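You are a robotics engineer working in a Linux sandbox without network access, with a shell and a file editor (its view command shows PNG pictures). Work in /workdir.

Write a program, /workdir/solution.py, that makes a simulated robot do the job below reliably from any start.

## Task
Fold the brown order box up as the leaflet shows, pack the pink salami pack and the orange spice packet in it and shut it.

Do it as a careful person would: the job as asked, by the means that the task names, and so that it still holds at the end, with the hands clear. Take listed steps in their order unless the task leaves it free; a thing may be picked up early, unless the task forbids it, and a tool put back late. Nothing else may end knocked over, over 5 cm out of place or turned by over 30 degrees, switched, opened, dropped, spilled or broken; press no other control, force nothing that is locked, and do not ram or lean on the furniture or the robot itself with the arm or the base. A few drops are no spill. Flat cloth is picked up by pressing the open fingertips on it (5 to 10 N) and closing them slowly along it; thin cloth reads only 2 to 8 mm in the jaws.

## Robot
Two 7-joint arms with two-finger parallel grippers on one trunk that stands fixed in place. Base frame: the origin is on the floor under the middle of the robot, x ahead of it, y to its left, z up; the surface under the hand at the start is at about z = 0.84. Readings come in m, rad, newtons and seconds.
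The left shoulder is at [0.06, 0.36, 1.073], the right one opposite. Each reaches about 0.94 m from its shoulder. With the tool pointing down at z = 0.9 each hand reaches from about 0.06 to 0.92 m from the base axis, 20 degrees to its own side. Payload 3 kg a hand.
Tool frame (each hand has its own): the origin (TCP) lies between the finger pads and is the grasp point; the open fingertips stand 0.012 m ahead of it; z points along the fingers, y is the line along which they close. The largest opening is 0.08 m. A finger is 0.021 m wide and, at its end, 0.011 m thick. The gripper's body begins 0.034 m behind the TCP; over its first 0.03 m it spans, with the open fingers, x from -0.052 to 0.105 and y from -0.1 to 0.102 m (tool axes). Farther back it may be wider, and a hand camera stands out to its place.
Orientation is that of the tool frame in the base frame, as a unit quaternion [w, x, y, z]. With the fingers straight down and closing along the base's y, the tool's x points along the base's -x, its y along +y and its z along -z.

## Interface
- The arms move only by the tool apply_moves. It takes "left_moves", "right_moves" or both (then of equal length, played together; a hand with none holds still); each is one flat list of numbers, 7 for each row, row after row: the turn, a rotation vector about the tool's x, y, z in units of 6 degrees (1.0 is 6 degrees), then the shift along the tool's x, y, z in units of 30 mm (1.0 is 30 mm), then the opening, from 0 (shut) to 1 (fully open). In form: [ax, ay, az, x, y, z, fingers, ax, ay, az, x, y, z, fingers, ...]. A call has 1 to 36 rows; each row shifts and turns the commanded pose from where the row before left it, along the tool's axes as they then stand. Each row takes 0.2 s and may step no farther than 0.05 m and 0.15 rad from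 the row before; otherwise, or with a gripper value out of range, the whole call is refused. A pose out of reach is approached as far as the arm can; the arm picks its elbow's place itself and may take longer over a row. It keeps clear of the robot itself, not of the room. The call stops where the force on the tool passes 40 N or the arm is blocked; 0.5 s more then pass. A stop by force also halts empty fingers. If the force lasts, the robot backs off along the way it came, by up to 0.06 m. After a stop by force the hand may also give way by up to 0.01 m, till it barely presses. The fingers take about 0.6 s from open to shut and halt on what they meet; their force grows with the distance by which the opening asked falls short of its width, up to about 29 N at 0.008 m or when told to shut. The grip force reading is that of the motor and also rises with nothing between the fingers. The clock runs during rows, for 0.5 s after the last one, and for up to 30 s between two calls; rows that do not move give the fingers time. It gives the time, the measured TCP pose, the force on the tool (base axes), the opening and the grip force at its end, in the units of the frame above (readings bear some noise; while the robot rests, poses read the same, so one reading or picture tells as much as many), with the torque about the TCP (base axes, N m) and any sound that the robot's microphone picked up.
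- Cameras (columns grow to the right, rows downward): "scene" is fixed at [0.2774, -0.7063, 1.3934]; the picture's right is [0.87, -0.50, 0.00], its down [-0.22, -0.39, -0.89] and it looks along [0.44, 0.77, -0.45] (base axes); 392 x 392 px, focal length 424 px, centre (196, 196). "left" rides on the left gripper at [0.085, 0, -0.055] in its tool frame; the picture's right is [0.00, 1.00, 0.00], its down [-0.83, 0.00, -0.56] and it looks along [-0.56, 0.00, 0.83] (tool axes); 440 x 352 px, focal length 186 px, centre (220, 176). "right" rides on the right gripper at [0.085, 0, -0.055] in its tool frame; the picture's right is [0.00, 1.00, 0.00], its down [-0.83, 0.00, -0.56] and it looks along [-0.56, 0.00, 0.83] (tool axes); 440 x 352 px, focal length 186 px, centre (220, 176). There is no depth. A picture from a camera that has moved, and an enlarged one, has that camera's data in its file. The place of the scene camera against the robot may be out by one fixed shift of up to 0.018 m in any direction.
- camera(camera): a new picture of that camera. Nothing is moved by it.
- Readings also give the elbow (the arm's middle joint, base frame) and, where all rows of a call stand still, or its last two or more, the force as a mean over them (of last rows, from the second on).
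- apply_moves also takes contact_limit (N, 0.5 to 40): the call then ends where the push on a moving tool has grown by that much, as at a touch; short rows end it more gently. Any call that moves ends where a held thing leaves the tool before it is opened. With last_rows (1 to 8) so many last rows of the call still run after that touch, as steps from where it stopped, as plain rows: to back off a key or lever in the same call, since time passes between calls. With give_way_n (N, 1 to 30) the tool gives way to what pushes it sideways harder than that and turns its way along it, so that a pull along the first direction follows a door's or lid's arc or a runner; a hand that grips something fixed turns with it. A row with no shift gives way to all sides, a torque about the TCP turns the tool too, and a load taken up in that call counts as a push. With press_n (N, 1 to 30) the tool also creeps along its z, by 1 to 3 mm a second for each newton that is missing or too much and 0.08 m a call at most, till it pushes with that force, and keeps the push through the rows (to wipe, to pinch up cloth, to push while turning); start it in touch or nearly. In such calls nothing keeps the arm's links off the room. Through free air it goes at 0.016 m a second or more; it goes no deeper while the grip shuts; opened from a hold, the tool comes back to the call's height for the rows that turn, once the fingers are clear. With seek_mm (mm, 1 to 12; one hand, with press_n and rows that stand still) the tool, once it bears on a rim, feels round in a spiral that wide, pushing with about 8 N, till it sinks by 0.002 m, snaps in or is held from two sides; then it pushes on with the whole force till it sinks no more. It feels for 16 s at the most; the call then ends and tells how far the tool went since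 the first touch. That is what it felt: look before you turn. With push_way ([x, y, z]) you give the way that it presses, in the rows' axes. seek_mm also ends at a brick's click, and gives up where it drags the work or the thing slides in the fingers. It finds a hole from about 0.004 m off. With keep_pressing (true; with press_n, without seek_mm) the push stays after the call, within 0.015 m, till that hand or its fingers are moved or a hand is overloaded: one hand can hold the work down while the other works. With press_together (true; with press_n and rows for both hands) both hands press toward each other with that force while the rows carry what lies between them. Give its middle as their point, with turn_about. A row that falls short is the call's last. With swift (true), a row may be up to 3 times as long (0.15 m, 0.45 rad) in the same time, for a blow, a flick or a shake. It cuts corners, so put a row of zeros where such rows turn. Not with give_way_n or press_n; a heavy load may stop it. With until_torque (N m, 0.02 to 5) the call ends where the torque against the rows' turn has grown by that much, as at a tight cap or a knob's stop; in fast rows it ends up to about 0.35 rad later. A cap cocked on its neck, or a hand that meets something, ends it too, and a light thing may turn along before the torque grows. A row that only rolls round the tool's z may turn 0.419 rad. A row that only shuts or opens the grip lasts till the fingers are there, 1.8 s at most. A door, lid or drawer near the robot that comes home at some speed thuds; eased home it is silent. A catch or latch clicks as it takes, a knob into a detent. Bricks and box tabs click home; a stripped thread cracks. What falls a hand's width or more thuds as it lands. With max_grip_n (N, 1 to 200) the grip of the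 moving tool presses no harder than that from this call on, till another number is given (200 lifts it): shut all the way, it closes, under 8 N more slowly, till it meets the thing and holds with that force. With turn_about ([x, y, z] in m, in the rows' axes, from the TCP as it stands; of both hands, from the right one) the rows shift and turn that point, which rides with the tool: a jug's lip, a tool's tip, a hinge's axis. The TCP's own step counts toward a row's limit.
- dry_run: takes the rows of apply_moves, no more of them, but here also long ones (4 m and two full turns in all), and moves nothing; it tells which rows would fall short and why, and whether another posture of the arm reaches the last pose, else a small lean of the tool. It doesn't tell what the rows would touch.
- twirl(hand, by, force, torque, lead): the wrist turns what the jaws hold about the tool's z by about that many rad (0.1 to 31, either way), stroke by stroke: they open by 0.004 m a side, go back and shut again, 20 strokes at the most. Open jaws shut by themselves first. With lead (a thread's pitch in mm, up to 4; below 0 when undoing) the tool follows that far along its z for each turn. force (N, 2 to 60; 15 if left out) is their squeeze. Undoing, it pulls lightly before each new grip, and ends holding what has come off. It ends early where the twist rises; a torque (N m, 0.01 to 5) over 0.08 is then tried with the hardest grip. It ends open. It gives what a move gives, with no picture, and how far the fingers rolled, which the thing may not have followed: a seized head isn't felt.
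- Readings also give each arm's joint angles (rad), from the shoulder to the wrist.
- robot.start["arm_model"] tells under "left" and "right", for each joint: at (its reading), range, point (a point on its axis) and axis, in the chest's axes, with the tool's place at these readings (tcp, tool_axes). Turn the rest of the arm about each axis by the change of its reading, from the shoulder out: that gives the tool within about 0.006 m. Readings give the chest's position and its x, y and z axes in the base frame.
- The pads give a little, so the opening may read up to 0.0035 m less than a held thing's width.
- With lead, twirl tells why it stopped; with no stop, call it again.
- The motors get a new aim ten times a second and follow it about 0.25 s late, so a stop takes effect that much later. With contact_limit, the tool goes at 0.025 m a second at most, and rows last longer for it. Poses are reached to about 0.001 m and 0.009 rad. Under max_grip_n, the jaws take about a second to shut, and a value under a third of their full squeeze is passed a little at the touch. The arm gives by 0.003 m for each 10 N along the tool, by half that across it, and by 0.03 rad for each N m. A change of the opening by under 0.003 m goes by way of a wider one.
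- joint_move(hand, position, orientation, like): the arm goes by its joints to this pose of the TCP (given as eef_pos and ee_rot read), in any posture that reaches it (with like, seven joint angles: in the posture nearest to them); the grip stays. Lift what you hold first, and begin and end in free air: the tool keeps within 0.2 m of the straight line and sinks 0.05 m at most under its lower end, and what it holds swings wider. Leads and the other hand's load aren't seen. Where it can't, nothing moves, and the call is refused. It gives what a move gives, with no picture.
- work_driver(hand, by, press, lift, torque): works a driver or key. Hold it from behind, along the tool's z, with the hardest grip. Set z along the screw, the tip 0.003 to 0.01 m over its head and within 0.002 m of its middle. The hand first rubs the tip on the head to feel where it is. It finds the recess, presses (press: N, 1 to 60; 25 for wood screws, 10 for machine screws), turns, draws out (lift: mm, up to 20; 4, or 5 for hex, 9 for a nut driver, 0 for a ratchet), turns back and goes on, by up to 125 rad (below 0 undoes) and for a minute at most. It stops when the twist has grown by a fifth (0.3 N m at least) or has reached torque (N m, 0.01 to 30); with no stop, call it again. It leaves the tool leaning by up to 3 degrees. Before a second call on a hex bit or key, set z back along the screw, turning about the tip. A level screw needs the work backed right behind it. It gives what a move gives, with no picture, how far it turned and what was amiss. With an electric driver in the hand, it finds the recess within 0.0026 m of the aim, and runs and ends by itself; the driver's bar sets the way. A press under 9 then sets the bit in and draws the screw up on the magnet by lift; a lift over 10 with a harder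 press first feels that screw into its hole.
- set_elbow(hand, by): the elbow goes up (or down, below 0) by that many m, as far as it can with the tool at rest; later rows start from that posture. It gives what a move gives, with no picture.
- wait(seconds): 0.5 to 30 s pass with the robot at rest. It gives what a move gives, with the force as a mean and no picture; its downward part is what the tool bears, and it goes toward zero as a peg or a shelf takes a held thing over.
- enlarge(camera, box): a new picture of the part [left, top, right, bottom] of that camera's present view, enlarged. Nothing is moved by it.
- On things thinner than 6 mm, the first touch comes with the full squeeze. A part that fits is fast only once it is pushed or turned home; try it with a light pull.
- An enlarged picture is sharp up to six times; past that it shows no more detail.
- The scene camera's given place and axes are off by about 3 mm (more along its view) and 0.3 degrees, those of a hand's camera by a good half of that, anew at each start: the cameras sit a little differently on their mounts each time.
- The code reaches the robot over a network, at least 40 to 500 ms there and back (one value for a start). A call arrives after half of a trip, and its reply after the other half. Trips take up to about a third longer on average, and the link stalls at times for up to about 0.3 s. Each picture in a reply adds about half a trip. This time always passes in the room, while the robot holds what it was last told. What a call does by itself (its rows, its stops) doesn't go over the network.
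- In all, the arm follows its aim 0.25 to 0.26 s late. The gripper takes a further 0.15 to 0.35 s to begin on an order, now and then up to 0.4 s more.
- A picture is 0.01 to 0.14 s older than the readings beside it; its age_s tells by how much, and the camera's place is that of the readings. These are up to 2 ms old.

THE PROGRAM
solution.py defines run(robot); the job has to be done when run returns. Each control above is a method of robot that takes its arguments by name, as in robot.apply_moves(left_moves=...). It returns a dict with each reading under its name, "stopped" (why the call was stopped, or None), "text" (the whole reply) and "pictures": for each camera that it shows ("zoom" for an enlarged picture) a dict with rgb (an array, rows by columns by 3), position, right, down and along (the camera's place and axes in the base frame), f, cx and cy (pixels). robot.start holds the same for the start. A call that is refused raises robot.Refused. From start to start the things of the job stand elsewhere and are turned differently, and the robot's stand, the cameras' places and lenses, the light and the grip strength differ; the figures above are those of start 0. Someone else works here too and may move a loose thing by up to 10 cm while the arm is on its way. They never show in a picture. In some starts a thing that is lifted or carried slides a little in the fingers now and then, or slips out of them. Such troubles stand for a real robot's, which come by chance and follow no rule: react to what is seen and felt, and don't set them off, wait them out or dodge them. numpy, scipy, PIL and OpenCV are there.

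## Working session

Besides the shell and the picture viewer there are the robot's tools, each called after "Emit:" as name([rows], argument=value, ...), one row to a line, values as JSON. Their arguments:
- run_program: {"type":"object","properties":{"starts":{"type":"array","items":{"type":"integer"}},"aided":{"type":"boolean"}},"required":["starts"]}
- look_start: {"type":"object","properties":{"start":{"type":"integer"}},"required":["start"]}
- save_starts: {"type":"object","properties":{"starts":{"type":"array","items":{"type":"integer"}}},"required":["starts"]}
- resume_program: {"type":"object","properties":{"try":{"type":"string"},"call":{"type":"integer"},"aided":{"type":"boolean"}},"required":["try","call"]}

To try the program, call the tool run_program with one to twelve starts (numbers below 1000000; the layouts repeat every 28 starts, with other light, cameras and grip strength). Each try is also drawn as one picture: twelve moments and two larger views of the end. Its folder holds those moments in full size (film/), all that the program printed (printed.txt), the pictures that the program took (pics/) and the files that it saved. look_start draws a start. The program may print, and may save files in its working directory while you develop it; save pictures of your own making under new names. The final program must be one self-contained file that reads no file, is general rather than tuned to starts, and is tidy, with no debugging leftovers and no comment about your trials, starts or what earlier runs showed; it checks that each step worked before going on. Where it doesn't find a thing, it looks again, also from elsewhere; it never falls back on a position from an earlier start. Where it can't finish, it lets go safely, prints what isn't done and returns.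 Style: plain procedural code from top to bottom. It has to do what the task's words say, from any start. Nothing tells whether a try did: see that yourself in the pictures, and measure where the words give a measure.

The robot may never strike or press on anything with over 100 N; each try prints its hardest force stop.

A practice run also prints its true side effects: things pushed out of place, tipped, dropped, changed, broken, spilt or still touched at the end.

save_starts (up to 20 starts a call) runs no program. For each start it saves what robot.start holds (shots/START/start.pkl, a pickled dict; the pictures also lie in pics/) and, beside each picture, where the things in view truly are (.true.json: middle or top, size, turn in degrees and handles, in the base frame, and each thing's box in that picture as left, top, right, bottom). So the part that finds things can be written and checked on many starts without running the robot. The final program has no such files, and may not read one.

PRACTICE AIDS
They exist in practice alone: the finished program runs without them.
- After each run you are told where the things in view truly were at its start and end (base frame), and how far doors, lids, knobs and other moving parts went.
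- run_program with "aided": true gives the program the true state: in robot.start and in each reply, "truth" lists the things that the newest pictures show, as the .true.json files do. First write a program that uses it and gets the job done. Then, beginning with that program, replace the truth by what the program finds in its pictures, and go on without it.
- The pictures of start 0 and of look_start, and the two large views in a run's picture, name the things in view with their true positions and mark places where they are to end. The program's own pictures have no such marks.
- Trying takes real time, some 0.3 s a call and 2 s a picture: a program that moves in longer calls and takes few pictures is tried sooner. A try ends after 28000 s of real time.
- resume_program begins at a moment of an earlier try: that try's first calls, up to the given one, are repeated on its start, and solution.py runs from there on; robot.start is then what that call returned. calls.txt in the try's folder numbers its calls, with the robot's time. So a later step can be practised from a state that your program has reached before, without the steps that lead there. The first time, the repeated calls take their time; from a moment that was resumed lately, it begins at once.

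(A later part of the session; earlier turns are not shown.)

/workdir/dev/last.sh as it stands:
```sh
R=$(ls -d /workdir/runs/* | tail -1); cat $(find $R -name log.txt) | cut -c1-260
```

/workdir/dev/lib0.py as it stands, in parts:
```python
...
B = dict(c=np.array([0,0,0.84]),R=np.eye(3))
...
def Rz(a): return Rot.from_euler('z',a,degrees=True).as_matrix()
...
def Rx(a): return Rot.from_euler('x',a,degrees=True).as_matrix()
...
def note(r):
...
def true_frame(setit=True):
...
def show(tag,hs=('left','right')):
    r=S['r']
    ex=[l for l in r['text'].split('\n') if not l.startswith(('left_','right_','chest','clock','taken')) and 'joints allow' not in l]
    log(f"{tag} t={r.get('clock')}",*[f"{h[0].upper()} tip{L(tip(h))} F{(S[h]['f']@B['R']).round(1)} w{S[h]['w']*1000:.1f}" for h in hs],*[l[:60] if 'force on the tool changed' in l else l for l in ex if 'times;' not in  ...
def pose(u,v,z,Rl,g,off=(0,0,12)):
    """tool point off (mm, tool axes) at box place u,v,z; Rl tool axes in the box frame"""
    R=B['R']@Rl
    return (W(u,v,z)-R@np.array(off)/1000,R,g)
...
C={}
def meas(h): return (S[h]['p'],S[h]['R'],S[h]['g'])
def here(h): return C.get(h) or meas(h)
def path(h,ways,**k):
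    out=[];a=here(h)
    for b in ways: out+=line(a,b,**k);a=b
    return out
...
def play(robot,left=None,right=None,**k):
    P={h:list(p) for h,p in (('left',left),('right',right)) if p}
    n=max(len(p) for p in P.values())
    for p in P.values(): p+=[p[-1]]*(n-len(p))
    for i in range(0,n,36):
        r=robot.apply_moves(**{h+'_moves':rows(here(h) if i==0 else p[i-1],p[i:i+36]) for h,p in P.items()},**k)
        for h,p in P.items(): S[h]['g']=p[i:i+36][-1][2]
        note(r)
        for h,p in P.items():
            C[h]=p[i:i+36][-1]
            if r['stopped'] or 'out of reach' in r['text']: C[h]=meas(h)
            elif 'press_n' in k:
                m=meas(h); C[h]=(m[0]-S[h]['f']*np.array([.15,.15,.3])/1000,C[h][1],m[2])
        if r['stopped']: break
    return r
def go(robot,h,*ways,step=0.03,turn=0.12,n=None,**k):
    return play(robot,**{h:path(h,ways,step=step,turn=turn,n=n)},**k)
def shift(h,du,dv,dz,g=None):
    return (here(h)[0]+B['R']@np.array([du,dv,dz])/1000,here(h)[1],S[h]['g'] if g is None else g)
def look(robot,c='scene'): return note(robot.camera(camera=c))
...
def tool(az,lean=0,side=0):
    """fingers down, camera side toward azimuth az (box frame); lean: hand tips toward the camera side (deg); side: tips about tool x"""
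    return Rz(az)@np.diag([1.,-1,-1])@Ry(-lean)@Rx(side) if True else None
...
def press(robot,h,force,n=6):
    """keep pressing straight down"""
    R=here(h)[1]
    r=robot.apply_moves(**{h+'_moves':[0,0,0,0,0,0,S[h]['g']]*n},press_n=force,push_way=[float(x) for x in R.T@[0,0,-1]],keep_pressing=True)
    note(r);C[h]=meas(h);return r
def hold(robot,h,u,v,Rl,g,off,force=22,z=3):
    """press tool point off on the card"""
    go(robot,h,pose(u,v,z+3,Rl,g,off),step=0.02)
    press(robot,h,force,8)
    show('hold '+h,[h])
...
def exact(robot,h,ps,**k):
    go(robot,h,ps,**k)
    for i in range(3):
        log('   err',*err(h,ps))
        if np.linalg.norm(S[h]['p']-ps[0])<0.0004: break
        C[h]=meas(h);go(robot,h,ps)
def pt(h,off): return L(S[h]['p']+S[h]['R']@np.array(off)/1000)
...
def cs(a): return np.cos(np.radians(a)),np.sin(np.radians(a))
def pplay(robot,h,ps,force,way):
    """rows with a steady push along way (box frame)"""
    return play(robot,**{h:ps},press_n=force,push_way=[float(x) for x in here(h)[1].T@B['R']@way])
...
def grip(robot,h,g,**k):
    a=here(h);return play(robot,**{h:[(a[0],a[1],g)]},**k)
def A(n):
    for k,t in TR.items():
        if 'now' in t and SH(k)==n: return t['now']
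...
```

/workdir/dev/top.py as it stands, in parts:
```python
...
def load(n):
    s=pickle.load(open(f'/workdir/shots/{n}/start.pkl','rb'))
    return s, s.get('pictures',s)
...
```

```bash
cd /workdir; sh dev/last.sh
```

```text
ready t=46.3 L tip[-38.9  95.1 173.5] F[-0.3  0.9  0.6] w79.9 | BW=3 LLW=3 L=17 ROW=1 | box [ 1.2 -1.   1. ] yaw -59.0 tilt 0
pinched t=None L tip[-38.8  94.3 173.9] F[ 0.1  0.3 -0.2] w0.1 R tip[-29.    9.1   7. ] F[ 3.6 -5.5 24.1] w0.0 | BW=3 LLW=3 L=17 | box [ 1.2 -1.   1. ] yaw -59.0 tilt 0
grip 30.5
R away t=51.3 R tip[171.1 -70.5 122.3] F[0.2 1.  0.6] w0.0 | BW=3 LLW=3 L=17 | box [ 1.2 -1.   4. ] yaw -58.0 tilt 3
  100 t=53.2 L tip[-38.9  14.4 178.9] F[ 0.4 -0.4  0. ] w0.1 | BW=3 L=17 | box [ 1.2 -1.   4. ] yaw -58.0 tilt 3
      torque [-0.02, 0.03, 0.01]
 t=None | BW=3 L=17 | box [ 1.2 -1.   4. ] yaw -58.0 tilt 3
  125 t=55.8 L tip[-39.6 -57.9 149.2] F[ 0.5 -0.1  0.4] w0.1 | BW=3 | box [ 1.2 -1.   4. ] yaw -58.0 tilt 3
      torque [-0.03, 0.03, 0.02]
 t=None | BW=3 | box [ 1.2 -1.   4. ] yaw -58.0 tilt 3
  140 t=57.4 L tip[-38.9 -93.8 117.6] F[ 0.4 -0.6  0. ] w0.1 | BW=3 | box [ 1.2 -1.   4. ] yaw -58.0 tilt 3
      torque [-0.01, 0.01, 0.03]
 t=None | BW=3 | box [ 1.2 -1.   4. ] yaw -58.0 tilt 3
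  148 t=58.5 L tip[ -40.1 -107.9   97.2] F[-1.  -0.7 -0.1] w0.1 | BW=3 | box [ 1.2 -1.   4. ] yaw -58.0 tilt 3
      torque [-0.01, -0.02, -0.01]
 t=None | BW=3 | box [ 1.2 -1.   4. ] yaw -58.0 tilt 3
  120 t=60.3 L tip[-39.7 -46.1 158.5] F[ 0.3 -0.4  0.5] w0.1 | BW=3 | box [ 1.2 -1.   4. ] yaw -58.0 tilt 3
      torque [0.0, 0.02, 0.01]
 t=None | BW=3 | box [ 1.2 -1.   4. ] yaw -58.0 tilt 3
  95 t=62.4 L tip[-39.   29.9 181.2] F[-0.1  0.9  0.6] w0.1 | BW=3 L=17 | box [ 1.2 -1.   4. ] yaw -58.0 tilt 3
      torque [-0.02, -0.02, 0.02]
 t=None | BW=3 L=17 | box [ 1.2 -1.   4. ] yaw -58.0 tilt 3
  84 t=63.8 L tip[-39.2  63.4 180.2] F[ 0.3 -0.7  0. ] w0.1 | BW=3 LLW=3 L=17 | box [ 1.2 -1.   4. ] yaw -58.0 tilt 3
      torque [-0.01, -0.01, 0.0]
 t=None | BW=3 LLW=3 L=17 | box [ 1.2 -1.   4. ] yaw -58.0 tilt 3
dragged t=None L tip[-38.   64.1 180.3] F[ 0.6 -0.1  1.1] w0.1 | BW=3 L=17 | box [-22.  12.   4.] yaw -58.0 tilt 3
released t=None | BW=3 LLW=3 L=17 | box [-22.  12.   4.] yaw -58.0 tilt 3
```

Emit:
resume_program(try="023_start14", call=52, aided=true)

```text
start 14: the program ran to its end; ended at 80 s after 25 calls; force stops 0; side effects: none; picture: runs/025_start14/film.png
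truly, at the start (base frame, m): brown order box middle [0.607, 0.181, 0.841], turned -86.0 degrees; pink salami pack middle [0.621, -0.201, 0.853], turned -22.0 degrees; brown order box inside top [0.611, 0.181, 0.843], turned -86.0 degrees; orange spice packet middle [0.662, -0.13, 0.852], turned -31.0 degrees; small steel tray middle [0.639, -0.165, 0.846], turned -26.0 degrees; brown order box right inner wall middle [0.619, -0.004, 0.841], turned to -0.0 degrees (shut 90.0, open 0.0); brown order box right wall top middle [0.617, 0.028, 0.841], turned to -0.0 degrees (shut 90.0, open 0.0); brown order box right front ear middle [0.539, 0.071, 0.841], turned to -0.0 degrees (shut 90.0, open 0.0); brown order box left front ear middle [0.525, 0.281, 0.841], turned to -0.0 degrees (shut 90.0, open 0.0); brown order box right outer wall middle [0.615, 0.062, 0.841], turned to -0.0 degrees (shut 90.0, open 0.0); brown order box left outer wall middle [0.599, 0.3, 0.841], turned to -0.0 degrees (shut 90.0, open 0.0); brown order box front wall middle [0.531, 0.176, 0.841], turned to 0.0 degrees (shut 90.0, open 0.0); brown order box left wall top middle [0.597, 0.334, 0.841], turned to -0.0 degrees (shut 90.0, open 0.0); brown order box left inner wall middle [0.595, 0.366, 0.841], turned to -0.0 degrees (shut 90.0, open 0.0); brown order box right back ear middle [0.689, 0.081, 0.841], turned to 0.0 degrees (shut 90.0, open 0.0); brown order box left back ear middle [0.676, 0.291, 0.841], turned to 0.0 degrees (shut 90.0, open 0.0)
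truly, at the end (base frame, m): brown order box middle [0.517, 0.178, 0.841], turned -90.0 degrees; pink salami pack middle [0.621, -0.201, 0.853], turned -22.0 degrees; brown order box inside top [0.521, 0.178, 0.843], turned -90.0 degrees; orange spice packet middle [0.662, -0.13, 0.852], turned -31.0 degrees; brown order box right lid wing middle [0.63, 0.08, 0.912], turned to 0.0 degrees (shut 90.0, open 0.0); brown order box right back ear middle [0.589, 0.073, 0.855], turned to 0.0 degrees (shut 90.0, open 0.0); brown order box right wall top middle [0.517, 0.025, 0.842], turned to 0.1 degrees (shut 90.0, open 0.0); brown order box right inner wall middle [0.518, -0.008, 0.842], turned to 0.1 degrees (shut 90.0, open 0.0); brown order box right outer wall middle [0.517, 0.059, 0.842], turned to 0.4 degrees (shut 90.0, open 0.0); brown order box tuck flap middle [0.649, 0.179, 0.981], turned to -0.8 degrees (shut 90.0, open 0.0); brown order box lid middle [0.63, 0.179, 0.913], turned to 47.2 degrees (shut 90.0, open 0.0); brown order box back wall middle [0.59, 0.178, 0.855], turned to 27.1 degrees (shut 90.0, open 0.0); brown order box right front ear middle [0.442, 0.072, 0.842], turned to 1.3 degrees (shut 90.0, open 0.0); small steel tray middle [0.639, -0.165, 0.846], turned -26.0 degrees; brown order box left lid wing middle [0.629, 0.278, 0.912], turned to -0.1 degrees (shut 90.0, open 0.0); brown order box front wall middle [0.44, 0.178, 0.842], turned to 0.9 degrees (shut 90.0, open 0.0)
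truly, parts that move: brown order box right inner wall turns from 90 (shut) to 0 (open) degrees: -0 at the start, -0 to 0.1 on the way, 0.1 at the end; brown order box right wall top turns from 90 (shut) to 0 (open) degrees: -0 at the start, -0 to 0.1 on the way, 0.1 at the end; brown order box right front ear turns from 90 (shut) to 0 (open) degrees: -0 at the start, -0 to 2.1 on the way, 1.3 at the end; brown order box left front ear turns from 90 (shut) to 0 (open) degrees: -0 at the start, -0 to -0 on the way, 0 at the end; brown order box right outer wall turns from 90 (shut) to 0 (open) degrees: -0 at the start, -0.1 to 0.9 on the way, 0.4 at the end; brown order box left outer wall turns from 90 (shut) to 0 (open) degrees: -0 at the start, -0.2 to -0 on the way, 0 at the end; brown order box front wall turns from 90 (shut) to 0 (open) degrees: 0 at the start, 0 to 2.3 on the way, 0.9 at the end; brown order box left wall top turns from 90 (shut) to 0 (open) degrees: -0 at the start, -0 to -0 on the way, 0 at the end
```

```bash
cd /workdir; sh dev/last.sh | grep -v '^ *torque' | cut -c1-170; tail -1 $(ls -d runs/* | tail -1)/calls.txt
```

```text
ready t=56.7 L tip[-39.8  95.7 174.4] F[0.2 1.3 0.2] w79.9 | BW=48 L=20 TF=4 | box [-0.2  0.1  1. ] yaw -57.0 tilt 0
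pinched t=None L tip[-40.1  96.4 175.4] F[0.1 2.5 2.1] w2.3 R tip[-29.6   9.    7.1] F[ 2.6 -5.6 23.9] w0.0 | BW=61 L=21 TF=-8 | box [-0.2  0.1  1. ] yaw -57.0 tilt 0
grip 39.2
R away t=61.4 R tip[170.7 -69.9 125.5] F[ 0.1 -0.1  0.7] w0.0 | BW=46 FW=2 L=17 RFE=2 TF=6 | box [  1.1 -32.9   8. ] yaw -57.0 tilt 5
  100 t=63.3 L tip[-39.6  14.7 179.8] F[0.4 0.3 1.1] w2.3 | BW=59 L=25 RFE=1 TF=13 | box [  2.8 -61.4   3. ] yaw -57.0 tilt 2
 t=None | BW=59 L=25 RFE=1 TF=13 | box [  2.8 -61.4   3. ] yaw -57.0 tilt 2
  125 t=65.2 L tip[-39.6 -56.4 149.4] F[0.5 0.3 2.4] w2.3 | BW=53 L=73 RFE=1 TF=-2 | box [  1.7 -66.7   1. ] yaw -57.0 tilt 0
 t=None | BW=53 L=73 RFE=1 TF=-2 | box [  1.7 -66.7   2. ] yaw -57.0 tilt 1
  140 t=66.6 L tip[-39.5 -91.7 118. ] F[1.2 0.4 1.7] w2.3 | BW=47 FW=1 L=98 TF=-5 | box [  1.6 -79.8   1. ] yaw -57.0 tilt 0
 t=None | BW=47 FW=1 L=98 TF=-5 | box [  1.1 -80.6   1. ] yaw -57.0 tilt 0
  148 t=67.7 L tip[ -39.8 -106.7   97.7] F[-0.4  1.1  3.1] w2.3 | BW=44 FW=1 L=112 TF=-7 | box [  2.3 -86.1   1. ] yaw -56.0 tilt 1
 t=None | BW=44 FW=1 L=112 TF=-7 | box [  2.3 -86.1   1. ] yaw -56.0 tilt 1
  120 t=69.5 L tip[-39.2 -45.1 157.6] F[-0.2 -1.1  0.3] w2.3 | BW=37 L=75 RFE=2 TF=3 | box [  2.8 -81.7   5. ] yaw -57.0 tilt 4
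 t=None | BW=37 L=75 RFE=2 TF=4 | box [  1.9 -81.1   5. ] yaw -57.0 tilt 4
  95 t=72.4 L tip[-39.9  29.2 181.3] F[-0.4  0.4 -0.2] w2.3 | BW=31 L=54 RFE=2 TF=1 | box [  0.8 -55.4  13. ] yaw -57.0 tilt 8
 t=None | BW=31 L=54 RFE=2 TF=1 | box [  0.8 -55.4  14. ] yaw -57.0 tilt 8
  84 t=73.7 L tip[-40.2  63.9 180.9] F[ 0.6 -0.   0. ] w2.3 | BW=29 FW=1 L=46 RFE=2 | box [  0.9 -42.3  15. ] yaw -57.0 tilt 9
 t=None | BW=29 FW=1 L=46 RFE=2 | box [  0.9 -42.3  15. ] yaw -57.0 tilt 9
dragged t=None L tip[-39.3  64.8 181.3] F[-0.3 -0.1 -0.4] w2.3 | BW=28 L=42 RFE=1 ROW=1 TF=-1 | box [  2. -36.   5.] yaw -90.0 tilt 15
released t=None | BW=27 FW=1 L=47 RFE=1 TF=-1 | box [  2. -36.   1.] yaw -90.0 tilt 0
77 80.0 s camera
```

```bash
cd /workdir
cat > dev/e.py <<'E'
def chain_pose(bw,l,tf,g,u=-45,deep=12,up=0,pitch=0):
    p=np.array([46.4,1.5+up])+61*np.array(cs(bw))+89.7*np.array(cs(bw+l))+(54-deep)*np.array(cs(bw+l+tf))
    return pose(u,p[0],p[1],Rx(bw+l+tf+pitch-90)@tool(180),g,(0,0,0))
def back_wall(robot):
    n=np.array([.33,-.944,0]); E=np.array([-100,181.8,0])
    T=tool(199); sy=1 if (T[:,1]@n)>0 else -1; off=(0,14*sy,12)
    P=lambda d,z,a=0:pose(E[0]+n[0]*d,46.4+(E[1]-46.4)*cs(a)[0]+n[1]*d,z+(E[1]-46.4)*cs(a)[1],T,0,off)
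    go(robot,'left',P(-8,60),step=0.045)
    H=tool(-90,lean=25)
    go(robot,'right',pose(60,-20,120,H,0),pose(-30,0,40,H,0),step=0.045)
    hold(robot,'right',-30,0,H,0,(9,0,12),24)
    go(robot,'left',P(-8,6),step=0.02); exact(robot,'left',P(-8,.7))
    go(robot,'left',P(6,.7),contact_limit=2,step=0.002); d=(pt('left',off)-E)@n; show('edge %.1f'%d)
    pplay(robot,'left',[here('left')]*5,8,n)
    for a0,a in ((0,14),(14,42)):
        q=here('left')[0]-P(0,0,a0)[0]
        pplay(robot,'left',[(P(0,0,t)[0]+q,)+P(0,0,t)[1:] for t in np.linspace(a0,a,13)[1:]],8,Rx(a0+5)@n); look(robot); show('  %d'%a,['left'])
    q=here('left')[0]-P(0,0,42)[0]
    play(robot,left=[(P(0,0,t)[0]+q*(t/42),)+P(0,0,t)[1:] for t in np.linspace(42,14,9)[1:]]+[P(-4,0,12),P(-10,0,12),P(-25,20,12),P(-30,50,12)]); look(robot); show('let go')
    go(robot,'right',pose(-30,0,14,H,0,(9,0,12)),pose(60,0,14,H,0,(9,0,12))); hold(robot,'right',60,0,H,0,(9,0,12),24)
    T=Rx(-20)@tool(180); sy=1 if (T[:,1]@[0,1,0])>0 else -1
    Q=lambda a,r=204,g=1:pose(-45,46.4+r*cs(a)[0],r*cs(a)[1],T,g,(0,40*g*sy,0))
    go(robot,'left',Q(25,235),Q(12,216),Q(4.5,210)); show('behind',['left'])
    play(robot,left=[Q(t) for t in np.arange(4.5,45,3)]); look(robot); show('  45',['left'])
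    play(robot,left=[Q(t,204,np.interp(t,(50,75),(1,.3))) for t in np.arange(48,85,4)]); look(robot); show('  84',['left'])
    go(robot,'left',Q(88,195,.3),n=2); look(robot); show('deep',['left'])
    go(robot,'left',chain_pose(90,12,4,.3,deep=9),n=5); look(robot); show('aligned',['left'])
    grip(robot,'left',0); look(robot); show('pinched')
    go(robot,'right',shift('right',0,-10,15),shift('right',90,-40,50),shift('right',200,-80,130),step=0.04); look(robot); show('R away')
    for a0,a,f in ((90,110,(12,10)),(110,130,(10,6)),(130,148,(5,0)),(148,120,(3,0)),(120,81,(3,0))):
        play(robot,left=[chain_pose(t,*f,0,deep=9,up=1) for t in np.linspace(a0,a,int(abs(a-a0)/5)+2)[1:]]); look(robot); show('  %d'%a,['left'])
    c0,a0=B['c'].copy(),np.degrees(np.arctan2(B['R'][1,0],B['R'][0,0])); ps=[]
    for t in np.linspace(0,1,12)[1:]:
        B['c']=c0+(np.array([.553,.18,.84])-c0)*t; B['R']=Rz(a0+(-90-a0)*t); ps.append(chain_pose(81,3,0,0,deep=9,up=1))
    play(robot,left=ps); look(robot); show('dragged',['left'])
    grip(robot,'left',.7); go(robot,'left',chain_pose(81,3,0,.7,deep=-40),shift('left',-200,-40,70)); look(robot); show('released',[])
def run(robot):
    note(robot.start); look(robot); true_frame()
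    back_wall(robot)
E
cat dev/lib0.py dev/e.py > solution.py
```

```text
(no output)
```

Emit:
resume_program(try="021_start14", call=14, aided=true)

```text
start 14: the program crashed; ended at 62 s after 35 calls; force stops 0; side effects: none; picture: runs/026_start14/film.png
truly, at the start (base frame, m): brown order box middle [0.607, 0.181, 0.841], turned -86.0 degrees; pink salami pack middle [0.621, -0.201, 0.853], turned -22.0 degrees; brown order box inside top [0.611, 0.181, 0.843], turned -86.0 degrees; orange spice packet middle [0.662, -0.13, 0.852], turned -31.0 degrees; small steel tray middle [0.639, -0.165, 0.846], turned -26.0 degrees; brown order box right inner wall middle [0.619, -0.004, 0.841], turned to -0.0 degrees (shut 90.0, open 0.0); brown order box right wall top middle [0.617, 0.028, 0.841], turned to -0.0 degrees (shut 90.0, open 0.0); brown order box right front ear middle [0.539, 0.071, 0.841], turned to -0.0 degrees (shut 90.0, open 0.0); brown order box left front ear middle [0.525, 0.281, 0.841], turned to -0.0 degrees (shut 90.0, open 0.0); brown order box right outer wall middle [0.615, 0.062, 0.841], turned to -0.0 degrees (shut 90.0, open 0.0); brown order box left outer wall middle [0.599, 0.3, 0.841], turned to -0.0 degrees (shut 90.0, open 0.0); brown order box front wall middle [0.531, 0.176, 0.841], turned to 0.0 degrees (shut 90.0, open 0.0); brown order box left wall top middle [0.597, 0.334, 0.841], turned to -0.0 degrees (shut 90.0, open 0.0); brown order box left inner wall middle [0.595, 0.366, 0.841], turned to -0.0 degrees (shut 90.0, open 0.0); brown order box right back ear middle [0.689, 0.081, 0.841], turned to 0.0 degrees (shut 90.0, open 0.0); brown order box left back ear middle [0.676, 0.291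, 0.841], turned to 0.0 degrees (shut 90.0, open 0.0)
truly, at the end (base frame, m): brown order box middle [0.604, 0.141, 0.849], turned -54.0 degrees; pink salami pack middle [0.621, -0.201, 0.853], turned -22.0 degrees; brown order box inside top [0.608, 0.143, 0.85], turned -54.0 degrees; orange spice packet middle [0.662, -0.13, 0.852], turned -31.0 degrees; brown order box right front ear middle [0.607, 0.012, 0.86], turned to 0.0 degrees (shut 90.0, open 0.0); brown order box right inner wall middle [0.714, -0.009, 0.849], turned to -0.1 degrees (shut 90.0, open 0.0); brown order box right wall top middle [0.695, 0.018, 0.849], turned to -0.0 degrees (shut 90.0, open 0.0); brown order box right outer wall middle [0.675, 0.045, 0.849], turned to 0.0 degrees (shut 90.0, open 0.0); small steel tray middle [0.639, -0.165, 0.846], turned -26.0 degrees; brown order box left outer wall middle [0.534, 0.237, 0.849], turned to 0.0 degrees (shut 90.0, open 0.0); brown order box left wall top middle [0.514, 0.264, 0.849], turned to 0.0 degrees (shut 90.0, open 0.0); brown order box left inner wall middle [0.495, 0.291, 0.849], turned to 0.0 degrees (shut 90.0, open 0.0); brown order box left front ear middle [0.482, 0.182, 0.86], turned to 0.0 degrees (shut 90.0, open 0.0); brown order box left back ear middle [0.603, 0.27, 0.842], turned to 0.0 degrees (shut 90.0, open 0.0); brown order box front wall middle [0.543, 0.096, 0.861], turned to 0.2 degrees (shut 90.0, open 0.0); brown order box right back ear middle [0.727, 0.101, 0.842], turned to 0.0 degrees (shut 90.0, open 0.0)
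truly, parts that move: brown order box right inner wall turns from 90 (shut) to 0 (open) degrees: -0 at the start, -0.1 to -0 on the way, -0.1 at the end; brown order box right wall top turns from 90 (shut) to 0 (open) degrees: -0 at the start, -0 to -0 on the way, -0 at the end; brown order box right front ear turns from 90 (shut) to 0 (open) degrees: -0 at the start, -0 to -0 on the way, 0 at the end; brown order box left front ear turns from 90 (shut) to 0 (open) degrees: -0 at the start, -0 to -0 on the way, 0 at the end; brown order box right outer wall turns from 90 (shut) to 0 (open) degrees: -0 at the start, -0 to 0.1 on the way, 0 at the end; brown order box left outer wall turns from 90 (shut) to 0 (open) degrees: -0 at the start, -0 to 0.1 on the way, 0 at the end; brown order box front wall turns from 90 (shut) to 0 (open) degrees: 0 at the start, 0 to 0.2 on the way, 0.2 at the end; brown order box left wall top turns from 90 (shut) to 0 (open) degrees: -0 at the start, -0 to -0 on the way, 0 at the end
Traceback (most recent call last):
  File "solution.py", line 228, in run
    back_wall(robot)
    ~~~~~~~~~^^^^^^^
  File "solution.py", line 220, in back_wall
    play(robot,left=[chain_pose(t,*f,0,deep=9,up=1) for t in np.linspace(a0,a,int(abs(a-a0)/5)+2)[1:]]); look(robot); show('  %d'%a,['left'])
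    ~~~~^^^^^^^^^^^^^^^^^^^^^^^^^^^^^^^^^^^^^^^^^^^^^^^^^^^^^^^^^^^^^^^^^^^^^^^^^^^^^^^^^^^^^^^^^^^^^^^
  File "solution.py", line 74, in play
    r=robot.apply_moves(**{h+'_moves':rows(here(h) if i==0 else p[i-1],p[i:i+36]) for h,p in P.items()},**k)
Refused: row 1 steps farther than a row can; nothing moved
```

```bash
cd /workdir; sh dev/last.sh | grep -v '^ *err' | cut -c1-190; tail -1 $(ls -d runs/* | tail -1)/calls.txt
```

```text
hold right t=25.5 R tip[-29.5   9.6   7.2] F[ 2.8 -5.5 19.1] w0.0 |  | box [-0.4  0.7  1. ] yaw -57.0 tilt 0
edge 1.3 t=31.9 L tip[-103.9  193.9    1. ] F[ 0.   0.2 -0.7] w0.2 R tip[-29.7   9.8   7.2] F[ 2.6 -5.9 24.1] w0.0 stopped in row 7 (left hand): the force on the tool changed  |  | box [-0.4
  14 t=None L tip[-104.   188.1   34.2] F[-1.1  6.2  1.9] w0.2 | BW=9 LLW=6 L=8 | box [-0.4  0.7  1. ] yaw -57.0 tilt 0
  42 t=None L tip[-104.1  156.3   92.9] F[-2.5  4.1  1.7] w0.2 | BW=33 LLW=12 L=13 | box [-0.4  0.7  1. ] yaw -57.0 tilt 0
let go t=None L tip[-114.   218.9   76.9] F[-0.7 -0.3 -0.5] w0.2 R tip[-29.8   9.9   7.2] F[ 4.1 -4.8 24. ] w0.0 | BW=12 L=1 | box [-0.4  0.7  1. ] yaw -57.0 tilt 0
hold right t=47.0 R tip[57.1  9.1  6.9] F[-0.9 -6.2 23.5] w0.0 | BW=9 | box [71.9  3.8  1. ] yaw -54.0 tilt 0
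behind t=49.3 L tip[-44.8 212.3  17.4] F[-0.8  1.   0. ] w80.2 | BW=9 | box [71.9  3.8  1. ] yaw -54.0 tilt 0
  45 t=None L tip[-44.1 151.9 141.2] F[ 1.  -0.4  0.6] w80.2 | BW=9 | box [71.9  3.8  1. ] yaw -54.0 tilt 0
  84 t=None L tip[-44.   51.5 194.2] F[-0.1 -0.   0.1] w23.4 | BW=9 | box [71.9  3.8  1. ] yaw -54.0 tilt 0
deep t=None L tip[-44.5  37.5 186.2] F[ 0.   0.2 -0.4] w23.4 | BW=9 | box [71.9  3.8  1. ] yaw -54.0 tilt 0
aligned t=None L tip[-44.   18.1 180.2] F[-0.1  0.7  0.8] w23.4 | BW=9 | box [71.9  3.8  1. ] yaw -54.0 tilt 0
pinched t=None L tip[-44.3  18.4 180.5] F[0.2 0.1 0. ] w0.0 R tip[57.2  9.6  6.9] F[-0.9 -5.1 23.6] w0.0 | BW=9 | box [71.9  3.8  1. ] yaw -54.0 tilt 0
R away t=None L tip[-44.2  19.  179.9] F[ 0.1 -0.9 -0.2] w0.0 R tip[257.4 -72.7 122.8] F[0.1 0.3 0.3] w0.0 |  | box [72.8 -0.4  9. ] yaw -54.0 tilt 9
48 62.3 s camera
```

```bash
cd /workdir; python3 - <<'E'
s=open('dev/lib0.py').read()
s=s.replace("note(r);C[h]=meas(h);return r","note(r);m=meas(h);C[h]=(m[0]-np.array([0,0,force*.00046]),R,m[2]);return r")
s=s.replace("""    P={h:list(p) for h,p in (('left',left),('right',right)) if p}
""","""    P={h:path(h,p,step=0.048,turn=0.145) for h,p in (('left',left),('right',right)) if p}
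""")
open('dev/lib0.py','w').write(s)
E
cat dev/lib0.py dev/e.py > solution.py
```

```text
(no output)
```

Emit:
resume_program(try="021_start14", call=14, aided=true)

```text
start 14: the program ran to its end; ended at 77 s after 48 calls; force stops 0; side effects: none; picture: runs/027_start14/film.png
truly, at the start (base frame, m): brown order box middle [0.607, 0.181, 0.841], turned -86.0 degrees; pink salami pack middle [0.621, -0.201, 0.853], turned -22.0 degrees; brown order box inside top [0.611, 0.181, 0.843], turned -86.0 degrees; orange spice packet middle [0.662, -0.13, 0.852], turned -31.0 degrees; small steel tray middle [0.639, -0.165, 0.846], turned -26.0 degrees; brown order box right inner wall middle [0.619, -0.004, 0.841], turned to -0.0 degrees (shut 90.0, open 0.0); brown order box right wall top middle [0.617, 0.028, 0.841], turned to -0.0 degrees (shut 90.0, open 0.0); brown order box right front ear middle [0.539, 0.071, 0.841], turned to -0.0 degrees (shut 90.0, open 0.0); brown order box left front ear middle [0.525, 0.281, 0.841], turned to -0.0 degrees (shut 90.0, open 0.0); brown order box right outer wall middle [0.615, 0.062, 0.841], turned to -0.0 degrees (shut 90.0, open 0.0); brown order box left outer wall middle [0.599, 0.3, 0.841], turned to -0.0 degrees (shut 90.0, open 0.0); brown order box front wall middle [0.531, 0.176, 0.841], turned to 0.0 degrees (shut 90.0, open 0.0); brown order box left wall top middle [0.597, 0.334, 0.841], turned to -0.0 degrees (shut 90.0, open 0.0); brown order box left inner wall middle [0.595, 0.366, 0.841], turned to -0.0 degrees (shut 90.0, open 0.0); brown order box right back ear middle [0.689, 0.081, 0.841], turned to 0.0 degrees (shut 90.0, open 0.0); brown order box left back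 ear middle [0.676, 0.291, 0.841], turned to 0.0 degrees (shut 90.0, open 0.0)
truly, at the end (base frame, m): brown order box middle [0.548, 0.171, 0.841], turned -90.0 degrees; pink salami pack middle [0.621, -0.201, 0.853], turned -22.0 degrees; brown order box inside top [0.552, 0.171, 0.843], turned -90.0 degrees; orange spice packet middle [0.662, -0.13, 0.852], turned -31.0 degrees; brown order box right lid wing middle [0.629, 0.073, 0.941], turned to 0.0 degrees (shut 90.0, open 0.0); brown order box right back ear middle [0.606, 0.066, 0.868], turned to -1.2 degrees (shut 90.0, open 0.0); brown order box right inner wall middle [0.549, -0.015, 0.843], turned to 0.0 degrees (shut 90.0, open 0.0); small steel tray middle [0.639, -0.165, 0.846], turned -26.0 degrees; brown order box right wall top middle [0.549, 0.018, 0.842], turned to 0.1 degrees (shut 90.0, open 0.0); brown order box right outer wall middle [0.549, 0.052, 0.842], turned to 0.6 degrees (shut 90.0, open 0.0); brown order box left lid wing middle [0.628, 0.271, 0.941], turned to -0.1 degrees (shut 90.0, open 0.0); brown order box lid middle [0.629, 0.172, 0.942], turned to 4.1 degrees (shut 90.0, open 0.0); brown order box tuck flap middle [0.649, 0.172, 1.01], turned to 0.9 degrees (shut 90.0, open 0.0); brown order box right front ear middle [0.473, 0.065, 0.842], turned to 0.5 degrees (shut 90.0, open 0.0); brown order box back wall middle [0.605, 0.171, 0.87], turned to 69.3 degrees (shut 90.0, open 0.0); order box leaflet middle [0.896, -0.153, 0.973], turned -95.0 degrees
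truly, parts that move: brown order box right inner wall turns from 90 (shut) to 0 (open) degrees: -0 at the start, -0 to -0 on the way, 0 at the end; brown order box right wall top turns from 90 (shut) to 0 (open) degrees: -0 at the start, -0 to 0.1 on the way, 0.1 at the end; brown order box right front ear turns from 90 (shut) to 0 (open) degrees: -0 at the start, -0 to 0.5 on the way, 0.5 at the end; brown order box left front ear turns from 90 (shut) to 0 (open) degrees: -0 at the start, -0 to -0 on the way, 0 at the end; brown order box right outer wall turns from 90 (shut) to 0 (open) degrees: -0 at the start, -0 to 0.6 on the way, 0.6 at the end; brown order box left outer wall turns from 90 (shut) to 0 (open) degrees: -0 at the start, -1.4 to 0.1 on the way, 0.1 at the end; brown order box front wall turns from 90 (shut) to 0 (open) degrees: 0 at the start, 0 to 3.1 on the way, 1 at the end; brown order box left wall top turns from 90 (shut) to 0 (open) degrees: -0 at the start, -0 to -0 on the way, 0 at the end
```

```bash
cd /workdir; sh dev/last.sh | grep -v '^ *err' | cut -c1-190; tail -1 $(ls -d runs/* | tail -1)/calls.txt
```

```text
hold right t=25.3 R tip[-29.9   9.4   7.1] F[ 2.7 -5.1 19.2] w0.0 |  | box [-0.4  0.7  1. ] yaw -57.0 tilt 0
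edge 1.8 t=31.1 L tip[-103.7  193.4    1.8] F[-0.5  1.  -0.5] w0.2 R tip[-30.    9.7   7.1] F[ 2.9 -5.5 24.6] w0.0 stopped in row 7 (left hand): the force on the tool changed  |  | box [-0.4
  14 t=None L tip[-103.3  188.1   34.9] F[-2.1  6.1  0.6] w0.2 | BW=9 LLW=6 L=8 | box [-0.4  0.7  1. ] yaw -57.0 tilt 0
  42 t=None L tip[-103.3  156.3   93.1] F[-1.9  3.6  0.6] w0.2 | BW=33 LLW=12 L=14 | box [-0.4  0.7  1. ] yaw -57.0 tilt 0
let go t=None L tip[-114.   219.8   78.1] F[ 0.7  0.6 -0.5] w0.2 R tip[-30.1   9.7   7.1] F[ 3.  -5.5 23.8] w0.0 | BW=11 L=1 | box [-0.4  0.7  1. ] yaw -57.0 tilt 0
hold right t=46.2 R tip[60.4  8.8  7. ] F[ 1.4 -5.6 20.8] w0.0 | BW=10 | box [ 9.8 -0.   1. ] yaw -55.0 tilt 0
behind t=48.5 L tip[-44.3 212.4  17.7] F[ 0.9 -0.1  0.1] w79.9 | BW=10 | box [ 9.8 -0.   1. ] yaw -55.0 tilt 0
  45 t=None L tip[-45.5 151.9 143.2] F[-0.3  0.8 -0.3] w80.0 | BW=35 L=11 TF=4 | box [10.4  0.8  1. ] yaw -55.0 tilt 0
  84 t=None L tip[-45.4  51.6 196.9] F[ 0.1  1.1 -0.1] w24.4 | BW=77 L=11 TF=4 | box [10.4  0.8  1. ] yaw -55.0 tilt 0
deep t=None L tip[-45.   37.6 188.2] F[0.2 0.6 0.1] w24.4 | BW=82 L=9 TF=4 | box [10.4  0.8  1. ] yaw -55.0 tilt 0
aligned t=None L tip[-45.5  18.4 183.3] F[-0.1  0.4  0.3] w24.4 | BW=90 L=8 TF=3 | box [10.4  0.8  1. ] yaw -55.0 tilt 0
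pinched t=None L tip[-45.5  18.6 182.7] F[0.6 0.7 0.4] w2.2 R tip[60.   9.9  6.9] F[ 1.6 -5.2 23. ] w0.0 | BW=93 L=8 TF=4 | box [10.1  2.2  1. ] yaw -56.0 tilt 0
R away t=None L tip[-45.6  19.2 183.1] F[0.  0.9 1.8] w2.2 R tip[259.6 -70.8 122.7] F[0.2 0.1 0. ] w0.0 | BW=92 L=8 TF=5 | box [ 9.3 -0.9  2. ] yaw -57.0 tilt 0
  110 t=None L tip[-45.4 -44.6 161.4] F[1.1 0.7 2.3] w2.2 | BW=110 FW=2 L=10 TF=8 | box [8.7 1.9 3. ] yaw -56.0 tilt 2
  130 t=None L tip[-45.8 -88.7 127.2] F[-0.3 -0.6  0.8] w2.2 | BW=129 FW=3 L=9 TF=4 | box [8.4 3.3 4. ] yaw -56.0 tilt 3
  148 t=None L tip[ -45.1 -114.9   93. ] F[0.5 0.9 2.5] w2.2 | BW=138 FW=2 LBE=-3 LOW=-1 L=17 TF=-4 | box [ 9.3 -0.9  4. ] yaw -56.0 tilt 3
  120 t=None L tip[-44.9 -51.3 159. ] F[ 1.1 -0.6  1.9] w2.2 | BW=116 FW=1 LBE=-1 L=7 | box [ 9.9 -3.6  2. ] yaw -57.0 tilt 0
  81 t=None L tip[-45.1  69.2 184.7] F[-0.2  0.1 -0.2] w2.2 | BW=77 LBE=-1 L=4 RBE=-1 TF=1 | box [10.2 -5.   2. ] yaw -57.0 tilt 1
dragged t=None L tip[-45.5  68.4 185.2] F[ 0.5 -0.2 -0.7] w2.2 | BW=78 LBE=-1 L=4 RBE=-1 TF=1 | box [ 9. -5.  3.] yaw -90.0 tilt 1
released t=None | BW=69 L=4 RBE=-1 TF=1 | box [ 9. -5.  1.] yaw -90.0 tilt 0
62 76.8 s camera
```

```bash
cd /workdir; cp dev/e.py dev/e_back.py
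cat > dev/e.py <<'E'
def back_off(ps,d,dz=0,g=None): return (ps[0]-ps[1][:,2]*d/1000+[0,0,dz/1000],ps[1],ps[2] if g is None else g)
def fpose(s,a,g=0,r=50,up=0):
    c,si=cs(a);return pose(s*62,-46.4-r*c,1.5+up+r*si,Rx(90-a)@tool(90-90*s,lean=35),g,(0,0,0))
def front_wall(robot):
    p=fpose(1,0,.5)
    go(robot,'right',back_off(p,70,170),back_off(p,70),step=0.04); show('before',['right'])
    go(robot,'right',p,step=0.015); grip(robot,'right',0); look(robot); show('pinched',['right'])
    play(robot,right=[fpose(1,a) for a in np.linspace(0,88,19)[1:]]); look(robot); show('up',['right'])
    B['c']=B['c']+[.035,0,0]; go(robot,'right',fpose(1,88,up=1),step=0.015); press(robot,'right',12,8); look(robot); true_frame(); show('held',['right'])
def ears(robot,s,h):
    out=90-90*s; bw=A('BW'); tl=cs(90-bw)[1]/cs(90-bw)[0]
    def hook(e,psi,lean,z,g=.7,r=27,back=0):
        T=tool(out-s*psi,lean=lean); sy=1 if T[:,1]@Rz(-s*psi)@[0,1,0]>0 else -1
        c,si=cs(e); p=np.array([s*(84.9+r*c+(1.5+back)*si),46.4-r*si+(1.5+back)*c+z*tl,z])
        return pose(*p,T,g,(0,40*g*sy,12))
    p=hook(0,10,38,36,back=12)
    go(robot,h,back_off(p,70,60),back_off(p,60),step=0.04); go(robot,h,p,step=0.015); look(robot); show('at ear',[h])
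    for w in ((0,12,38,36),(20,25,38,38),(40,55,33,40),(62,85,33,40),(92,90,30,38)):
        go(robot,h,hook(*w),step=0.008,turn=.1); look(robot); show(' hook %d'%w[0],[h])
    go(robot,h,hook(45,90,30,38),step=0.008); go(robot,h,back_off(here(h),35)); look(robot); show('off',[h])
    T=tool(-90,lean=25); sy=1 if T[:,1]@[-s,0,0]>0 else -1
    St=lambda a,d,z=36:pose(s*a,44.9+z*tl-d,z,T,.6,(-9,(24+14)*sy,12))
    go(robot,h,back_off(St(135,6),35),St(135,6),step=0.02)
    for a,d in ((110,9),(90,10),(75,10),(62,10),(92,10)):
        go(robot,h,St(a,d),step=0.008); look(robot); show(' stroke %d'%a,[h])
    go(robot,h,St(105,10),back_off(St(105,10),60),step=0.02)
    T=tool(-90); sy=1 if T[:,1]@[-s,0,0]>0 else -1
    Fr=lambda a,v,z=36:pose(s*a,v,z,T,.6,(9,(24+14)*sy,12))
    go(robot,h,Fr(102,-76,100),Fr(102,-76),step=0.03); look(robot); show('at front ear',[h])
    for a,v in ((102,-36),(85,-36),(62,-36),(92,-36)):
        go(robot,h,Fr(a,v),step=0.008); look(robot); show(' front %d'%a,[h])
    go(robot,h,Fr(110,-36),Fr(130,-30,70)); look(robot); show('ears done')
def run(robot):
    note(robot.start); look(robot); true_frame()
    front_wall(robot); ears(robot,-1,'left')
E
cat dev/lib0.py dev/e.py > solution.py
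```

```text
(no output)
```

Emit:
resume_program(try="027_start14", call=62, aided=true)

```text
start 14: the program ran to its end; ended at 121 s after 50 calls; force stops 0; side effects: order front is still touched; picture: runs/028_start14/film.png
truly, at the start (base frame, m): brown order box middle [0.607, 0.181, 0.841], turned -86.0 degrees; pink salami pack middle [0.621, -0.201, 0.853], turned -22.0 degrees; brown order box inside top [0.611, 0.181, 0.843], turned -86.0 degrees; orange spice packet middle [0.662, -0.13, 0.852], turned -31.0 degrees; small steel tray middle [0.639, -0.165, 0.846], turned -26.0 degrees; brown order box right inner wall middle [0.619, -0.004, 0.841], turned to -0.0 degrees (shut 90.0, open 0.0); brown order box right wall top middle [0.617, 0.028, 0.841], turned to -0.0 degrees (shut 90.0, open 0.0); brown order box right front ear middle [0.539, 0.071, 0.841], turned to -0.0 degrees (shut 90.0, open 0.0); brown order box left front ear middle [0.525, 0.281, 0.841], turned to -0.0 degrees (shut 90.0, open 0.0); brown order box right outer wall middle [0.615, 0.062, 0.841], turned to -0.0 degrees (shut 90.0, open 0.0); brown order box left outer wall middle [0.599, 0.3, 0.841], turned to -0.0 degrees (shut 90.0, open 0.0); brown order box front wall middle [0.531, 0.176, 0.841], turned to 0.0 degrees (shut 90.0, open 0.0); brown order box left wall top middle [0.597, 0.334, 0.841], turned to -0.0 degrees (shut 90.0, open 0.0); brown order box left inner wall middle [0.595, 0.366, 0.841], turned to -0.0 degrees (shut 90.0, open 0.0); brown order box right back ear middle [0.689, 0.081, 0.841], turned to 0.0 degrees (shut 90.0, open 0.0); brown order box left back ear middle [0.676, 0.291, 0.841], turned to 0.0 degrees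 (shut 90.0, open 0.0)
truly, at the end (base frame, m): brown order box middle [0.548, 0.175, 0.842], turned -90.0 degrees; brown order box inside top [0.552, 0.175, 0.843], turned -90.0 degrees; brown order box right front ear middle [0.5, 0.07, 0.87], turned to 0.4 degrees (shut 90.0, open 0.0); brown order box front wall middle [0.5, 0.175, 0.872], turned to 86.5 degrees (shut 90.0, open 0.0); brown order box left front ear middle [0.5, 0.28, 0.87], turned to 0.0 degrees (shut 90.0, open 0.0); brown order box left wall top middle [0.548, 0.328, 0.842], turned to -0.0 degrees (shut 90.0, open 0.0); brown order box left outer wall middle [0.548, 0.294, 0.842], turned to 0.2 degrees (shut 90.0, open 0.0); brown order box right outer wall middle [0.549, 0.056, 0.842], turned to 0.4 degrees (shut 90.0, open 0.0); brown order box left inner wall middle [0.548, 0.361, 0.842], turned to -0.0 degrees (shut 90.0, open 0.0); brown order box left back ear middle [0.596, 0.266, 0.876], turned to 73.2 degrees (shut 90.0, open 0.0); brown order box right back ear middle [0.612, 0.07, 0.865], turned to -1.1 degrees (shut 90.0, open 0.0); brown order box back wall middle [0.613, 0.175, 0.866], turned to 54.1 degrees (shut 90.0, open 0.0); brown order box left lid wing middle [0.655, 0.274, 0.928], turned to -0.9 degrees (shut 90.0, open 0.0); brown order box right inner wall middle [0.549, -0.011, 0.842], turned to -0.0 degrees (shut 90.0, open 0.0); brown order box right lid wing middle [0.655, 0.076, 0.928], turned to 0.0 degrees (shut 90.0, open 0.0); brown order box lid middle [0.655, 0.175, 0.929], turned to 2.7 degrees (shut 90.0, open 0.0)
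truly, parts that move: brown order box right inner wall turns from 90 (shut) to 0 (open) degrees: -0 at the start, -0 to -0 on the way, -0 at the end; brown order box right wall top turns from 90 (shut) to 0 (open) degrees: -0 at the start, -0 to -0 on the way, -0 at the end; brown order box right front ear turns from 90 (shut) to 0 (open) degrees: -0 at the start, -0 to 0.4 on the way, 0.4 at the end; brown order box left front ear turns from 90 (shut) to 0 (open) degrees: -0 at the start, -0 to -0 on the way, 0 at the end; brown order box right outer wall turns from 90 (shut) to 0 (open) degrees: -0 at the start, -0 to 0.4 on the way, 0.4 at the end; brown order box left outer wall turns from 90 (shut) to 0 (open) degrees: -0 at the start, -1.4 to 0.2 on the way, 0.2 at the end; brown order box front wall turns from 90 (shut) to 0 (open) degrees: 0 at the start, -0.2 to 87.4 on the way, 86.5 at the end; brown order box left wall top turns from 90 (shut) to 0 (open) degrees: -0 at the start, -0 to -0 on the way, -0 at the end
```

```bash
cd /workdir; sh dev/last.sh | grep -v '^ *err' | cut -c1-190; tail -1 $(ls -d runs/* | tail -1)/calls.txt
```

```text
before t=81.9 R tip[  95.5 -144.9    1.1] F[ 0.2  0.3 -1.5] w40.1 | BW=69 FW=1 RBE=-1 | box [ 0.1 -0.2  1. ] yaw -90.0 tilt 0
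pinched t=None R tip[ 55.6 -87.8   1.3] F[-0.1 -0.1  0.2] w2.5 | BW=69 L=4 RBE=-1 | box [-0.9 -0.2  1. ] yaw -90.0 tilt 0
up t=None R tip[ 57.5 -50.8  43.6] F[ 1.  -0.3  2.3] w2.5 | BW=65 FW=87 LBE=-1 L=3 RBE=-1 | box [ 1.1 -2.2  2. ] yaw -90.0 tilt 0
held t=None R tip[ 56.4 -48.7  43.6] F[ 0.8 -1.4 11.5] w2.5 | BW=65 FW=87 LBE=-1 L=3 RBE=-1 | box [-0.2 -0.2  2. ] yaw -90.0 tilt 0
at ear t=None L tip[-110.1   50.4   35.5] F[-1.7 -0.1 -0.2] w56.2 | BW=62 FW=87 LBE=-1 L=3 RBE=-1 | box [1.8 1.8 2. ] yaw -91.0 tilt 0
 hook 0 t=None L tip[-108.8   39.1   36.4] F[-2.3  0.9  0.5] w56.5 | BW=67 FW=87 LBE=6 L=3 RBE=-1 | box [1.8 0.8 2. ] yaw -91.0 tilt 0
 hook 20 t=None L tip[-101.7   32.7   38.2] F[-0.1  1.4  0.4] w56.5 | BW=74 FW=87 LBE=11 L=3 RBE=-1 | box [0.8 0.8 2. ] yaw -90.0 tilt 0
 hook 40 t=None L tip[-86.5  33.2  40.2] F[-4.5 -1.3  3.2] w56.5 | BW=79 FW=87 LBE=32 L=3 RBE=-1 | box [1.8 0.8 1. ] yaw -90.0 tilt 0
 hook 62 t=None L tip[-72.6  40.4  40.1] F[-1.6 -0.5  0.8] w56.2 | BW=74 FW=87 LBE=65 LLW=-1 L=3 RBE=-1 | box [1.8 0.8 1. ] yaw -90.0 tilt 0
 hook 92 t=None L tip[-59.7  38.4  37.7] F[-2.  -0.3  1.5] w56.3 | BW=73 FW=87 LBE=86 LLW=-1 L=3 RBE=-1 | box [1.8 0.8 1. ] yaw -90.0 tilt 0
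off t=None L tip[-79.3  29.6  67.7] F[-0.1 -0.2 -0.7] w56.5 | BW=66 FW=87 LBE=42 LLW=-1 L=3 RBE=-1 | box [-0.2  0.8  2. ] yaw -90.0 tilt 0
 stroke 110 t=None L tip[-151.    45.1   32.3] F[-1.2 -0.6 -0.6] w48.0 | BW=62 FW=87 LBE=64 RBE=-1 | box [-0.2  1.8  2. ] yaw -90.0 tilt 0
 stroke 90 t=None L tip[-130.4   44.5   31.8] F[-0.7 -0.2  0. ] w48.1 | BW=62 FW=87 LBE=94 RBE=-1 | box [-0.2  1.8  2. ] yaw -90.0 tilt 0
 stroke 75 t=None L tip[-116.5   44.2   31.8] F[-1.6  0.5 -0.1] w48.1 | BW=61 FW=87 LBE=123 L=3 RBE=-1 | box [-0.2  1.8  2. ] yaw -90.0 tilt 0
 stroke 62 t=None L tip[-102.2   43.8   31.5] F[-0.5  0.2  0.9] w48.2 | BW=60 FW=87 LBE=144 LLW=-1 RBE=-1 | box [0.8 1.8 1. ] yaw -91.0 tilt 0
 stroke 92 t=None L tip[-131.7   44.5   32.1] F[0.5 0.2 0.3] w48.2 | BW=54 FW=87 LBE=91 RBE=-1 | box [-0.2  1.8  2. ] yaw -90.0 tilt 0
at front ear t=None L tip[-143.8  -13.9   90.1] F[0.6 0.1 0.3] w48.3 | BW=54 FW=86 LBE=73 RBE=-1 | box [-0.2  1.8  2. ] yaw -90.0 tilt 0
 front 102 t=None L tip[-143.4  -14.6   85.5] F[ 0.   0.8 -0.6] w48.3 | BW=54 FW=86 LBE=73 RBE=-1 | box [-0.2  1.8  2. ] yaw -90.0 tilt 0
 front 85 t=None L tip[-142.6  -15.8   82.2] F[ 0.   0.6 -0.7] w48.3 | BW=54 FW=86 LBE=73 RBE=-1 | box [-0.2  1.8  2. ] yaw -90.0 tilt 0
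 front 62 t=None L tip[-141.   -16.6   78.5] F[-0.6 -0.2  0.9] w48.3 | BW=54 FW=86 LBE=73 RBE=-1 | box [-0.2  0.8  2. ] yaw -90.0 tilt 0
 front 92 t=None L tip[-140.1  -17.8   76.4] F[0.1 0.4 0.4] w48.3 | BW=54 FW=86 LBE=73 RBE=-1 | box [-0.2  0.8  2. ] yaw -90.0 tilt 0
ears done t=None L tip[-141.3  -18.6   73.5] F[0.3 0.3 1.1] w48.3 R tip[ 56.2 -47.9  43.4] F[-1.7 -0.2 12.8] w2.5 | BW=54 FW=86 LBE=73 RBE=-1 | box [-0.2  0.8  2. ] yaw -90.0 tilt 0
112 121.4 s camera
```

```bash
cd /workdir; sed -n '63,112p' runs/028_start14/calls.txt | tr '\n' ';'; ls runs/028_start14 runs/028_start14/film
```

```text
63 77.0 s camera;64 81.9 s apply_moves;65 83.5 s apply_moves;66 84.7 s apply_moves;67 84.7 s camera;68 89.1 s apply_moves;69 89.1 s camera;70 89.9 s apply_moves;71 92.1 s apply_moves;72 92.2 s camera;73 95.2 s apply_moves;74 96.8 s apply_moves;75 96.8 s camera;76 97.8 s apply_moves;77 97.9 s camera;78 99.1 s apply_moves;79 99.1 s camera;80 100.9 s apply_moves;81 101.0 s camera;82 102.9 s apply_moves;83 103.0 s camera;84 104.0 s apply_moves;85 104.1 s camera;86 105.3 s apply_moves;87 106.3 s apply_moves;88 106.3 s camera;89 108.5 s apply_moves;90 109.8 s apply_moves;91 109.9 s camera;92 111.1 s apply_moves;93 111.2 s camera;94 112.2 s apply_moves;95 112.2 s camera;96 113.2 s apply_moves;97 113.3 s camera;98 114.7 s apply_moves;99 114.7 s camera;100 116.1 s apply_moves;101 117.1 s apply_moves;102 117.2 s camera;103 118.0 s apply_moves;104 118.0 s camera;105 118.8 s apply_moves;106 118.9 s camera;107 119.7 s apply_moves;108 119.7 s camera;109 120.5 s apply_moves;110 120.6 s camera;111 121.4 s apply_moves;112 121.4 s camera;runs/028_start14:
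calls.txt
film
film.png
log.txt
pics
printed.txt
solution.py

runs/028_start14/film:
00_17s.png
01_35s.png
02_54s.png
03_72s.png
04_84s.png
05_92s.png
06_101s.png
07_106s.png
08_112s.png
09_117s.png
10_120s.png
11_121s.png
```

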